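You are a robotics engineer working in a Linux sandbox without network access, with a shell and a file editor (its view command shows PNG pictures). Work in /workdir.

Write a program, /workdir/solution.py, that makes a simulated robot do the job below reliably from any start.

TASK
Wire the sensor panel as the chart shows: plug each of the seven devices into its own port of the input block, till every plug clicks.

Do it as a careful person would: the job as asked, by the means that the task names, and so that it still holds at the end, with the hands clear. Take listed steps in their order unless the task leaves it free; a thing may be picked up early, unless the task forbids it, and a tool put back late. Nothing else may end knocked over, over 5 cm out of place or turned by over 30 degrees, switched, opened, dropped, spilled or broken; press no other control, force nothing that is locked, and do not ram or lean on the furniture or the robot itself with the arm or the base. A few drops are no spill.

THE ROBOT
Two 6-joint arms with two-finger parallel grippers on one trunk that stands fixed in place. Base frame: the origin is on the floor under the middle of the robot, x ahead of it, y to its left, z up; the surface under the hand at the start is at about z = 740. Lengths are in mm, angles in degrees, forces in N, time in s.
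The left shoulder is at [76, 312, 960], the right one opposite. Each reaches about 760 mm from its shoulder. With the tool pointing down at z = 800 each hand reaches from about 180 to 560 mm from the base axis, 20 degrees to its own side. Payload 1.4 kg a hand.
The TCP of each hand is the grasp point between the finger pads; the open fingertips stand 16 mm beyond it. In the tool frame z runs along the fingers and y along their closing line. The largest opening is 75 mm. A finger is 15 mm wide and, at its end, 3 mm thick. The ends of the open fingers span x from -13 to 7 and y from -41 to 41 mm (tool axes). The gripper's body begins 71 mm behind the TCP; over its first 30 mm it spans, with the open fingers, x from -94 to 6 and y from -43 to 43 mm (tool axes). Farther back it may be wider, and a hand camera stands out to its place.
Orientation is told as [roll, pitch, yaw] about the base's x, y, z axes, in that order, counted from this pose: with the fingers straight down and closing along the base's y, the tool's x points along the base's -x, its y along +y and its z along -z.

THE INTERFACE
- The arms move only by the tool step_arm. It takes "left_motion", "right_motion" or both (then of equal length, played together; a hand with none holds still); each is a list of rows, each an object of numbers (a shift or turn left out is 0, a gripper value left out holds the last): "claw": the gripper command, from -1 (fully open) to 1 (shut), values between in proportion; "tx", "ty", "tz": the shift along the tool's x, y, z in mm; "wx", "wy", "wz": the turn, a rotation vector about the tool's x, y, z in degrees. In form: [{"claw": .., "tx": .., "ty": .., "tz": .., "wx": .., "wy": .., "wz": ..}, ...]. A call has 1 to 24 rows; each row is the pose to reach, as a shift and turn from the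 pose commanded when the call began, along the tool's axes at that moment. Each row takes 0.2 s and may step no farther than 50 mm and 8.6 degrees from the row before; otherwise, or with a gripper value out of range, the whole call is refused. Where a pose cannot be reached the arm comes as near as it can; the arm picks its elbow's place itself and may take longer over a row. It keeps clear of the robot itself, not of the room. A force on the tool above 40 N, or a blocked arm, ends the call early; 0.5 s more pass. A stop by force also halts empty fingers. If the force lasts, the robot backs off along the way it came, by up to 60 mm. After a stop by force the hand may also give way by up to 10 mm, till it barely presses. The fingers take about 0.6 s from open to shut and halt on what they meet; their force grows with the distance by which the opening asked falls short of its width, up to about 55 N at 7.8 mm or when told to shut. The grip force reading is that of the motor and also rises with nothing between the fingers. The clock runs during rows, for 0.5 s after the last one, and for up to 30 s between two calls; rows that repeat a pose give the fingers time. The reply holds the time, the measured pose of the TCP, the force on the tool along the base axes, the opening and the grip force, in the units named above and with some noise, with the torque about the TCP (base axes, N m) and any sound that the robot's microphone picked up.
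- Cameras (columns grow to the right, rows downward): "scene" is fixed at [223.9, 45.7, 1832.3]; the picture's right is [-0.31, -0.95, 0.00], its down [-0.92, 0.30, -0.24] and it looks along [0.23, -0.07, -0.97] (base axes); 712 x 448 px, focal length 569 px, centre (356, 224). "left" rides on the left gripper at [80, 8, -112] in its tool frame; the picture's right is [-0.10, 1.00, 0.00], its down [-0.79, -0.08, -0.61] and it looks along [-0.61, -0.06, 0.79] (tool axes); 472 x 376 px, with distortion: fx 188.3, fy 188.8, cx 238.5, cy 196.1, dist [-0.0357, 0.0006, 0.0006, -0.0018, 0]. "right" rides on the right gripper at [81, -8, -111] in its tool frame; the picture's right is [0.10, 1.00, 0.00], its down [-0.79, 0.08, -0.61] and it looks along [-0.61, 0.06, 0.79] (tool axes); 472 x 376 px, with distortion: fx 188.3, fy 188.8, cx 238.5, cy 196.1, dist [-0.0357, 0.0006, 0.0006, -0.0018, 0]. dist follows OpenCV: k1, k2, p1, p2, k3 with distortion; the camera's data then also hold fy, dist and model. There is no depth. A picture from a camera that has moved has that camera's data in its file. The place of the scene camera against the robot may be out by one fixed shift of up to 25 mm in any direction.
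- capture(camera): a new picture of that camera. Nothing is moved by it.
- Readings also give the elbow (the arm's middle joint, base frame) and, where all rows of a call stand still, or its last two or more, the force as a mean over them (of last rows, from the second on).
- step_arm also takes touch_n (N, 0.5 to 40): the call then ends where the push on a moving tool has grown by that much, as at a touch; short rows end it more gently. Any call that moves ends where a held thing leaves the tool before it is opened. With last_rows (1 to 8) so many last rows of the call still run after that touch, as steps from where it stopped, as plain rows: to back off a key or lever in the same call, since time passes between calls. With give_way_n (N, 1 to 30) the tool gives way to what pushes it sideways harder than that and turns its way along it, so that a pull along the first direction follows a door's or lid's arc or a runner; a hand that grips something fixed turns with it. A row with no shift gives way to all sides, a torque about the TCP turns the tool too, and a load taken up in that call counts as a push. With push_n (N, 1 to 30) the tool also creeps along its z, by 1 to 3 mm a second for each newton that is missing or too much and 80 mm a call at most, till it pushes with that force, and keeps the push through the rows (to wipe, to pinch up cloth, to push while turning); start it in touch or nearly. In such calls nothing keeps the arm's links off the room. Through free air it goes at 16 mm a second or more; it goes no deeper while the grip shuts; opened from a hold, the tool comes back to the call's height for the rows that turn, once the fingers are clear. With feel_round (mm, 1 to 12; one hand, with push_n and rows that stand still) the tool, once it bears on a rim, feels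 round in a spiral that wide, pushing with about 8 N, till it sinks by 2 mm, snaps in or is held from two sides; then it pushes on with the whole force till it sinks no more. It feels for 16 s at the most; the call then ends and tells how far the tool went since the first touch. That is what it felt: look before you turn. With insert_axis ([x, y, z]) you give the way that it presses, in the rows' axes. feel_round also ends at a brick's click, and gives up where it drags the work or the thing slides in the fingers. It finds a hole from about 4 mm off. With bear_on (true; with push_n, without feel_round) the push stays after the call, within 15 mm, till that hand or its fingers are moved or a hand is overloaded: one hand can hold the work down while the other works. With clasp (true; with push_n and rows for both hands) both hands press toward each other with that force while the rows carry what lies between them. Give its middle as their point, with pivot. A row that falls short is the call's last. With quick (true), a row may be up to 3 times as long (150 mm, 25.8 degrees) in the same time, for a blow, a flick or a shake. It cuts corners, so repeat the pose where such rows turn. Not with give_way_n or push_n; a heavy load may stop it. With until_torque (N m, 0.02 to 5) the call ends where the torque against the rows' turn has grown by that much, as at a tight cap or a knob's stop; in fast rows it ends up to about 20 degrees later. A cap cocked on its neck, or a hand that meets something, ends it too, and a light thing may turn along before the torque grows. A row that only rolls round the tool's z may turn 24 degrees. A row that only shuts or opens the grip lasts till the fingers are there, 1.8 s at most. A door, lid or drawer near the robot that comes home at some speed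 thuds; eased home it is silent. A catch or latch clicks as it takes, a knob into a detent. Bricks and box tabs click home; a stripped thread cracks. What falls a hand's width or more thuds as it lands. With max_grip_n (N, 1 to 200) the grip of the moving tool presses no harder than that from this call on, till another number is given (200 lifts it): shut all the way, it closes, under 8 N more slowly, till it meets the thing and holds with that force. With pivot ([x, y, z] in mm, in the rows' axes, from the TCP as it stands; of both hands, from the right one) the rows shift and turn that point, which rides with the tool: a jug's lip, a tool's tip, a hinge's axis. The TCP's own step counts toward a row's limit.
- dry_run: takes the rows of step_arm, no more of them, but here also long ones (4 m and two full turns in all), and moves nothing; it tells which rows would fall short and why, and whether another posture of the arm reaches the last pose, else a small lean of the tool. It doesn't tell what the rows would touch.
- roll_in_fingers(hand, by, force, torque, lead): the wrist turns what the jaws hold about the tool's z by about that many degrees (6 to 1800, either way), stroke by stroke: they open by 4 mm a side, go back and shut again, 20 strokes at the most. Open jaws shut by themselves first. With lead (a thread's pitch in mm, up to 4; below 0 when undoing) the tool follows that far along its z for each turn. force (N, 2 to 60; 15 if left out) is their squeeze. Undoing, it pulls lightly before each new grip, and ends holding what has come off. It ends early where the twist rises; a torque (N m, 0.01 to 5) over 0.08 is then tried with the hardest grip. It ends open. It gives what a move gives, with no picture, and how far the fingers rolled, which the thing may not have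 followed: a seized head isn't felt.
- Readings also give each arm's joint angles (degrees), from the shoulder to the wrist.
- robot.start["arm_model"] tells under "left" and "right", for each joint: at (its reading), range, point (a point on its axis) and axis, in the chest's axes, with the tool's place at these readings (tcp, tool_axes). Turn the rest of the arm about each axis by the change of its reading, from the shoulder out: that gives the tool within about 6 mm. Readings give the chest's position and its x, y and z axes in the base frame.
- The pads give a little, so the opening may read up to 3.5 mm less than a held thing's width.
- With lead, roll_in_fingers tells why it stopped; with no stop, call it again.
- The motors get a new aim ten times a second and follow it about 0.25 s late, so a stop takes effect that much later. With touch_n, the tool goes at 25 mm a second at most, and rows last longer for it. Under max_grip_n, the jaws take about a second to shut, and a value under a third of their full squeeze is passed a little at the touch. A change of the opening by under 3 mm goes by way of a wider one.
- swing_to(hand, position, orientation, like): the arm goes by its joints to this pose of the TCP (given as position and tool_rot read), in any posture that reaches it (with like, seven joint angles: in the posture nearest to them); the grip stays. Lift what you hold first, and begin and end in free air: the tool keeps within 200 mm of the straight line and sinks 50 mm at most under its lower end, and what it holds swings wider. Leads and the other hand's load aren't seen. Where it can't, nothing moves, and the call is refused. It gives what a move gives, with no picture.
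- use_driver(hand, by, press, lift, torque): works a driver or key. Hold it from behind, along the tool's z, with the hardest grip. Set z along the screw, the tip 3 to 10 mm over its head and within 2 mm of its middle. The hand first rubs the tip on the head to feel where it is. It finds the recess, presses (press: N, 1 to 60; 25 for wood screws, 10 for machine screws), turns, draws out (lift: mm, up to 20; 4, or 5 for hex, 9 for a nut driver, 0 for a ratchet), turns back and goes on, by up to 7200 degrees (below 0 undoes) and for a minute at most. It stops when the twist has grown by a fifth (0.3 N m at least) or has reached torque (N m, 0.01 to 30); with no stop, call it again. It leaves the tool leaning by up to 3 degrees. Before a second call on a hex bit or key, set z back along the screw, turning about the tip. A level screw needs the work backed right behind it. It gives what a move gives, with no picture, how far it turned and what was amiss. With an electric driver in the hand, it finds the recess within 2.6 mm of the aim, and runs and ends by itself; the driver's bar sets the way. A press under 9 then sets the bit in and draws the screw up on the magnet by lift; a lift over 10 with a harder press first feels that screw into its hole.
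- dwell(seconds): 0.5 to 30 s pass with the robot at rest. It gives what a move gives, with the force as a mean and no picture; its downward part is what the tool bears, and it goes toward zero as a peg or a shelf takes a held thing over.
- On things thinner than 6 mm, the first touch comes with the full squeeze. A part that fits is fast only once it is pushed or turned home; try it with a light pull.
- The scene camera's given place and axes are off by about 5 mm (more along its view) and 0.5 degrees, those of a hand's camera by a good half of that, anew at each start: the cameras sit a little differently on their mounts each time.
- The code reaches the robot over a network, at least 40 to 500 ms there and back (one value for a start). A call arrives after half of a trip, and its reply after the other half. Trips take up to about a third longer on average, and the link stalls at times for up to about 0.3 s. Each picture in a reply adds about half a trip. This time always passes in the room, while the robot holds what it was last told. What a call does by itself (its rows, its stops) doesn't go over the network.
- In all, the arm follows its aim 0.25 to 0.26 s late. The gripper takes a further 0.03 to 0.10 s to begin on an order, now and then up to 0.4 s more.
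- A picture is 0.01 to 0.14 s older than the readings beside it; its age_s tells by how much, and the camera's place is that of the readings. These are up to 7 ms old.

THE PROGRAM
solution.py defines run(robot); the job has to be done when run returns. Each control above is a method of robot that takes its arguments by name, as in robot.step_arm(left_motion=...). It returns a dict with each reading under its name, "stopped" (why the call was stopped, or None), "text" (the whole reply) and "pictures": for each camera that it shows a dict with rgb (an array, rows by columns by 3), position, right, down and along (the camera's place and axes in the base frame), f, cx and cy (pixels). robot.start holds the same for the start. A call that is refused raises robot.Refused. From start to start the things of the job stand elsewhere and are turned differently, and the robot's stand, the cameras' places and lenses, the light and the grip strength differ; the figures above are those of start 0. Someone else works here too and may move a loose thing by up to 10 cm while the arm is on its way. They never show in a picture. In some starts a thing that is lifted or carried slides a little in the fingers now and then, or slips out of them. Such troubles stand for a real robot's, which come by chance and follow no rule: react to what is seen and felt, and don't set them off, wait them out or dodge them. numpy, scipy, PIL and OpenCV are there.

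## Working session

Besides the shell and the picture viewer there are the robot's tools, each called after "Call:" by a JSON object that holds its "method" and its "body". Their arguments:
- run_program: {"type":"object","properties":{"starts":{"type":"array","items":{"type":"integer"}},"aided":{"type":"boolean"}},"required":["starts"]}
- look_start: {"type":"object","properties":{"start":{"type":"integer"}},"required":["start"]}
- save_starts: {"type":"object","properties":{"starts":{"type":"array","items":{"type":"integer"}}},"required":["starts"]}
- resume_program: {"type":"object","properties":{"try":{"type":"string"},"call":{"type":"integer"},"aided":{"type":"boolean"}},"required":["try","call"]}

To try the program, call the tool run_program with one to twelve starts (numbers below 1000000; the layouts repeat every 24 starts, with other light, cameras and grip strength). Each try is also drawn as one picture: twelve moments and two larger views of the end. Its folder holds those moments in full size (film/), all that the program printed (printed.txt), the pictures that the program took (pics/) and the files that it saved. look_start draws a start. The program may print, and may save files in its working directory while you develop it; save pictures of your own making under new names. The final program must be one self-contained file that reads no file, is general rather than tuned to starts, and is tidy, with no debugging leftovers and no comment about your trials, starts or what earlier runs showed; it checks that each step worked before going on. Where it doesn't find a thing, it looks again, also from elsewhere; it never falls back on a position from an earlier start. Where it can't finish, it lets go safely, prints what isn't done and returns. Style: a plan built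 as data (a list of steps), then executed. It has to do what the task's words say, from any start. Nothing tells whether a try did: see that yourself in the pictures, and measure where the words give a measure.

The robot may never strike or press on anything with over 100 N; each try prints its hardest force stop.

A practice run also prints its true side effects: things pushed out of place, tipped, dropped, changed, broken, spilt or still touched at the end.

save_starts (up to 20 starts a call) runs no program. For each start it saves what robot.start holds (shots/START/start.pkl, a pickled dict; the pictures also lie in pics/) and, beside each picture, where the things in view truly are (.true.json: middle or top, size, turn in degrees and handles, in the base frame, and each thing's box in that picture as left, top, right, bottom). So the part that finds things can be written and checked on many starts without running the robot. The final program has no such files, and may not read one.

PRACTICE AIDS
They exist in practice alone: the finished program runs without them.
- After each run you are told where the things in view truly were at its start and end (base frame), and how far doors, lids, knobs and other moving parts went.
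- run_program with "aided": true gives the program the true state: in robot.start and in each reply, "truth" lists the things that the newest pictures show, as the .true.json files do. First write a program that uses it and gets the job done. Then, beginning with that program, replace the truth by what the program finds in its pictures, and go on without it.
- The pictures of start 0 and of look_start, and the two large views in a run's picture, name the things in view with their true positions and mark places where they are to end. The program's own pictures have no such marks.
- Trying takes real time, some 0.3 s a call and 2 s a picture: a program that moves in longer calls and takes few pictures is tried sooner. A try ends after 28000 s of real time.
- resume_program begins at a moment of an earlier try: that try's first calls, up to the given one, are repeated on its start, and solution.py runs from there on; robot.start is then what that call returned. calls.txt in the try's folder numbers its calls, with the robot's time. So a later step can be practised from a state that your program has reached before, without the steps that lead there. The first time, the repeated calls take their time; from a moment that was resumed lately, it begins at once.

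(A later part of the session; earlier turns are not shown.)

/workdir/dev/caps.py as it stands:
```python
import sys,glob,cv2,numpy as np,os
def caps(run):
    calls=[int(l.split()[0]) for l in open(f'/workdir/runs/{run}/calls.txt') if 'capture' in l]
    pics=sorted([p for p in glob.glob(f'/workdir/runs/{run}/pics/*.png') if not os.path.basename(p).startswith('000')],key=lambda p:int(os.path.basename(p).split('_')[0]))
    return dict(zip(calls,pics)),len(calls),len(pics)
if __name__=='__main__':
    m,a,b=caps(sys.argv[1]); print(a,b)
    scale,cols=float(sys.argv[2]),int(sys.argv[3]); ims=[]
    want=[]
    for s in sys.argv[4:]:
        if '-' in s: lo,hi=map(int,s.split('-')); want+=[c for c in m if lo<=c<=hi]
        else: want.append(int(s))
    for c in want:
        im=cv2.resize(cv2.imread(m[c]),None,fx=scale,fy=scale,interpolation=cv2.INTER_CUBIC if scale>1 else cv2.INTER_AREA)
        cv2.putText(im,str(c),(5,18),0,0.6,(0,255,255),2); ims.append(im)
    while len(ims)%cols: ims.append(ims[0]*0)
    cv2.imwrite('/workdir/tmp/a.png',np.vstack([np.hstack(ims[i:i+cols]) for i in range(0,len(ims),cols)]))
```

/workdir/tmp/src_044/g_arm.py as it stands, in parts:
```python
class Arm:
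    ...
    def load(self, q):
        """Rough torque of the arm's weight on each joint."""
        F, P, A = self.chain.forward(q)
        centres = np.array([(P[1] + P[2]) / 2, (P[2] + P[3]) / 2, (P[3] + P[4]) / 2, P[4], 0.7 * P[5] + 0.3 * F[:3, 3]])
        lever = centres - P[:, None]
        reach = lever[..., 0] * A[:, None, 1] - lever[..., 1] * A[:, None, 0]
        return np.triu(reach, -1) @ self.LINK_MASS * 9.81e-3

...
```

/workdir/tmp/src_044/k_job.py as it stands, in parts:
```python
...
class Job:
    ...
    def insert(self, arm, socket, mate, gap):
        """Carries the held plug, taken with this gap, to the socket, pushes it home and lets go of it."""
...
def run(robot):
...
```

View /workdir/tmp/a.png

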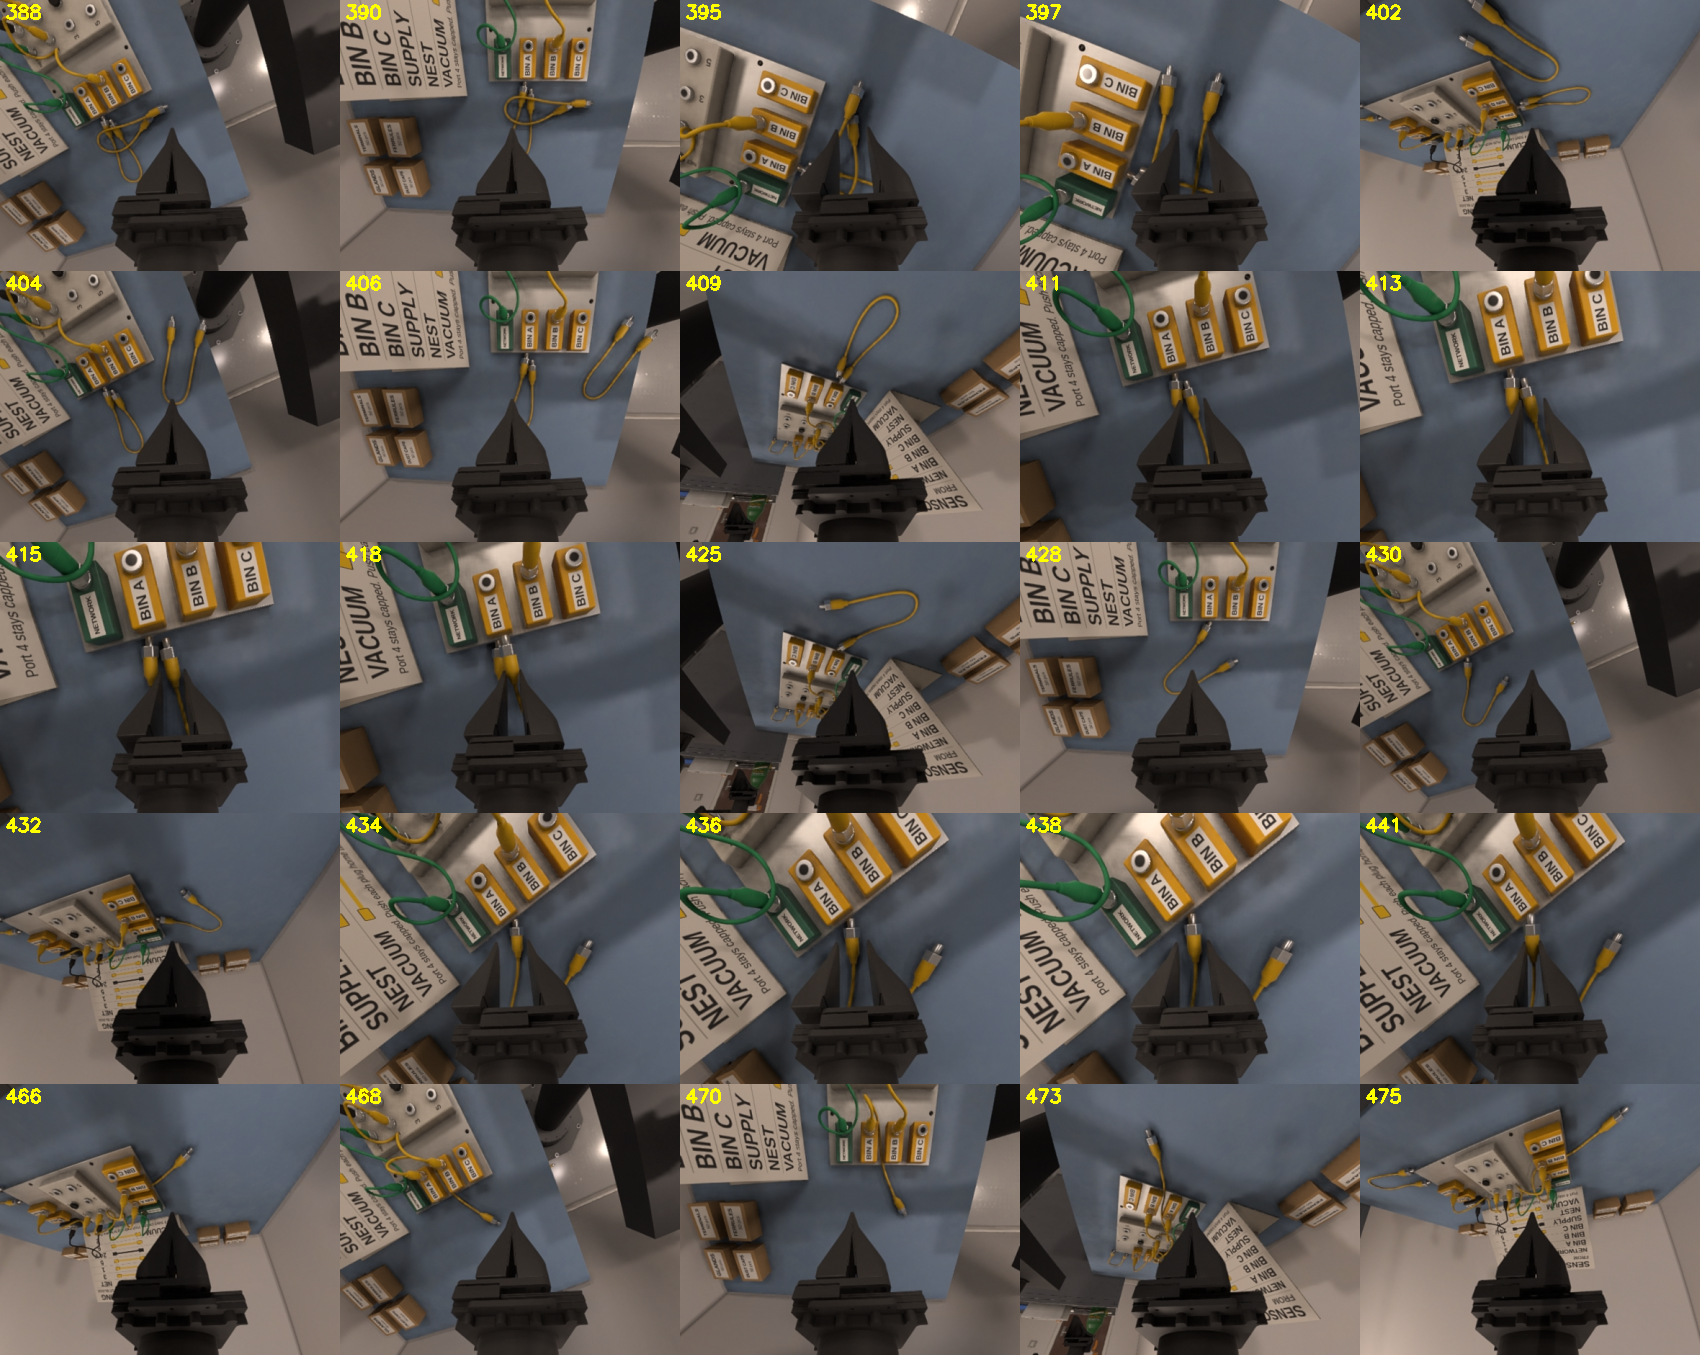

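```bash
cd /workdir && python3 - <<'E'
import sys; sys.path.insert(0,'/workdir/dev')
from caps import caps
import itertools,json,numpy as np,cv2
m,a,b=caps('044_start97')
ref=np.array(json.load(open(m[28][:-3]+'json'))['position'])
sel=[c for c,p in m.items() if 'left' in p and c>540 and np.linalg.norm(np.array(json.load(open(p[:-3]+'json'))['position'])-ref)<20]
print(sel)
import subprocess; subprocess.run(['python3','dev/caps.py','044_start97','0.62','6']+[str(c) for c in sel[:30]])
E
cp tmp/a.png tmp/b.png; cat dev/endr.py; python3 dev/endr.py 044 0 12
```

```text
472 472
[557, 568, 577, 606, 647, 655, 664, 684, 723, 731, 740, 760, 786, 802, 847, 855, 864, 884, 995, 1014, 1023, 1045, 1061, 1093, 1114, 1153, 1174, 1197, 1218, 1238, 1279, 1295, 1321, 1362]
# last right-hand inspection pictures of each try of a run, cropped round the panel
import sys,glob,cv2,numpy as np,os,json
ims=[]
runs=sorted(glob.glob(f'/workdir/runs/{sys.argv[1]}_*'),key=lambda d:int(d.split('start')[1]))[int(sys.argv[2]):int(sys.argv[3])]
for d in runs:
    pics=sorted(glob.glob(d+'/pics/*_right.png'),key=lambda p:int(os.path.basename(p).split('_')[0]))[-5:]
    pics.sort(key=lambda p:json.load(open(p[:-3]+'json'))['right'][0])
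    row=[]
    for p in pics:
        im=cv2.imread(p); f=im.astype(float); y=(f[...,2]+f[...,1]-2*f[...,0])/(f.sum(2)+40)>0.6
        v,u=np.nonzero(y); u0=int(np.clip(np.median(u)-100,0,272)); v0=int(np.clip(np.median(v)-85,0,206))
        c=cv2.resize(im[v0:v0+170,u0:u0+200],None,fx=1.9,fy=1.9,interpolation=cv2.INTER_CUBIC); cv2.putText(c,d.split('start')[1],(5,20),0,0.7,(0,255,255),2); row.append(c)
    ims.append(np.hstack(row))
cv2.imwrite('/workdir/tmp/a.png',np.vstack(ims))
```

View /workdir/tmp/b.png

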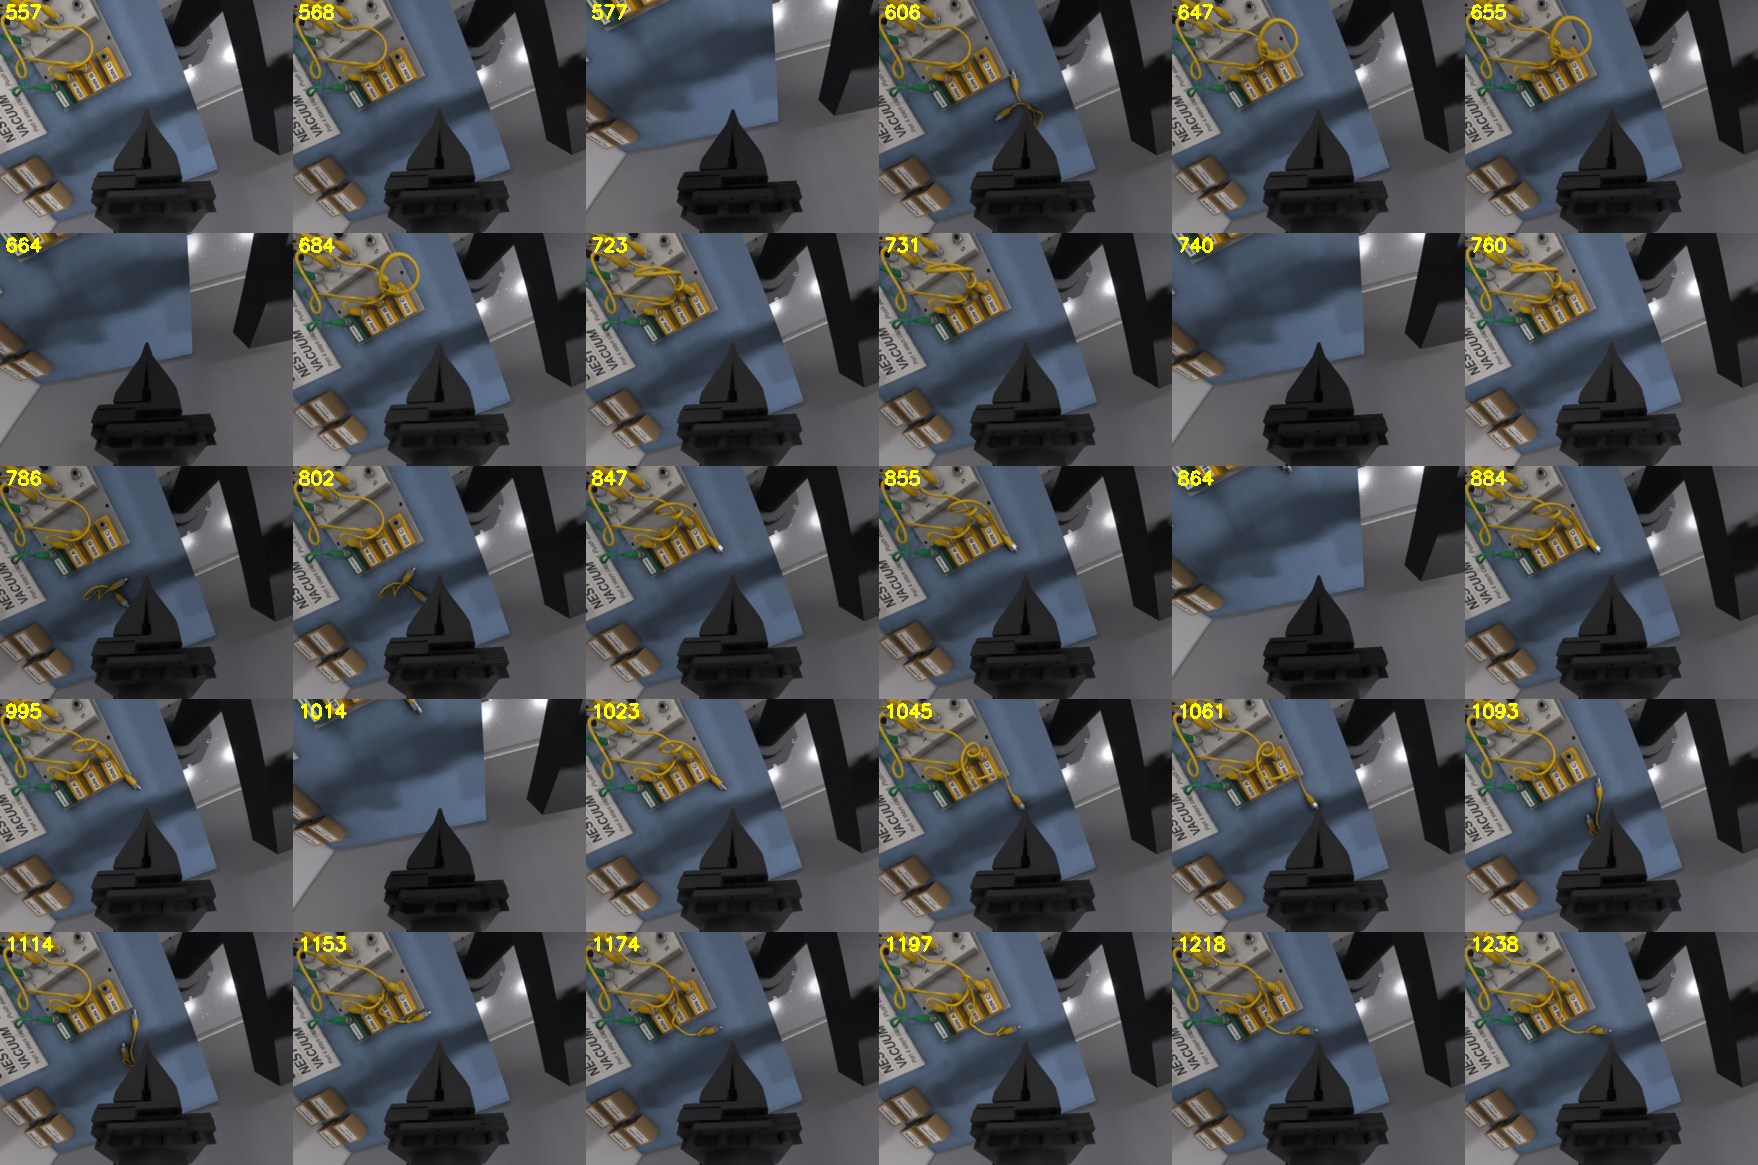

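View /workdir/tmp/a.png

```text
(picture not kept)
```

```bash
cd /workdir && cmp solution.py runs/044_start110/solution.py && echo "identical to the file that ran"; grep -nE "^(import|from) " solution.py; grep -nE "open\(|imread|imwrite|pickle|truth|DEV|TODO|debug|trial[^s]|earlier run" solution.py; grep -n "print(" solution.py; grep -lE "moved in the fingers|slipped out" runs/044_*/printed.txt; grep -l "slipped out" runs/044_*/printed.txt
```

```text
identical to the file that ran
10:import functools
11:import itertools
12:import math
13:from dataclasses import dataclass, replace
15:import cv2
16:import numpy as np
17:from scipy.spatial import cKDTree
18:from scipy.spatial.distance import cdist
19:from scipy.spatial.transform import Rotation
282:DEVICE_HALF_WIDTH, DEVICE_FROM, DEVICE_TO = 14.9, 113.0, 181.5
285:DEVICE_SOCKET_Y, PORT_Y = 127.9, 21.0
287:DEVICES = {'NETWORK': (72, 1, 'green'), 'BIN A': (24, 1, 'yellow'), 'BIN B': (-24, 1, 'yellow'),
293:           for table, y in ((DEVICES, DEVICE_SOCKET_Y), (PORTS, PORT_Y)) for name, (x, side, _) in table.items()}
298:    x, side, _ = DEVICES[name]
299:    near, far = sorted([side * DEVICE_FROM, side * DEVICE_TO])
300:    return np.array([x - DEVICE_HALF_WIDTH, near, PLATE_TOP]), np.array([x + DEVICE_HALF_WIDTH, far, BOX_TOP])
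307:    for name, (x, side, colour) in DEVICES.items():
312:    for name, (_, _, colour) in {**DEVICES, **PORTS}.items():
328:    for name, (_, _, colour) in DEVICES.items():
479:        alike = [device_box(name) for name in DEVICES if colour in (DEVICES[name][2], 'black')]
971:    return {**DEVICES, **PORTS}[socket][2]
1686:            bench.doubtful.update([socket for socket in plugged if socket in DEVICES][-1:])
1944:                print(f'{pair[0]} to port {pair[1]}: {setback}.')
1988:                print(f'Passing a lead across: {setback}.')
2006:            print('The panel was not found.')
2009:    print('Not done: ' + ', '.join(lacking) if lacking else 'All fourteen plugs have clicked.')
runs/044_start101/printed.txt
runs/044_start103/printed.txt
runs/044_start110/printed.txt
runs/044_start96/printed.txt
runs/044_start99/printed.txt
runs/044_start103/printed.txt
```

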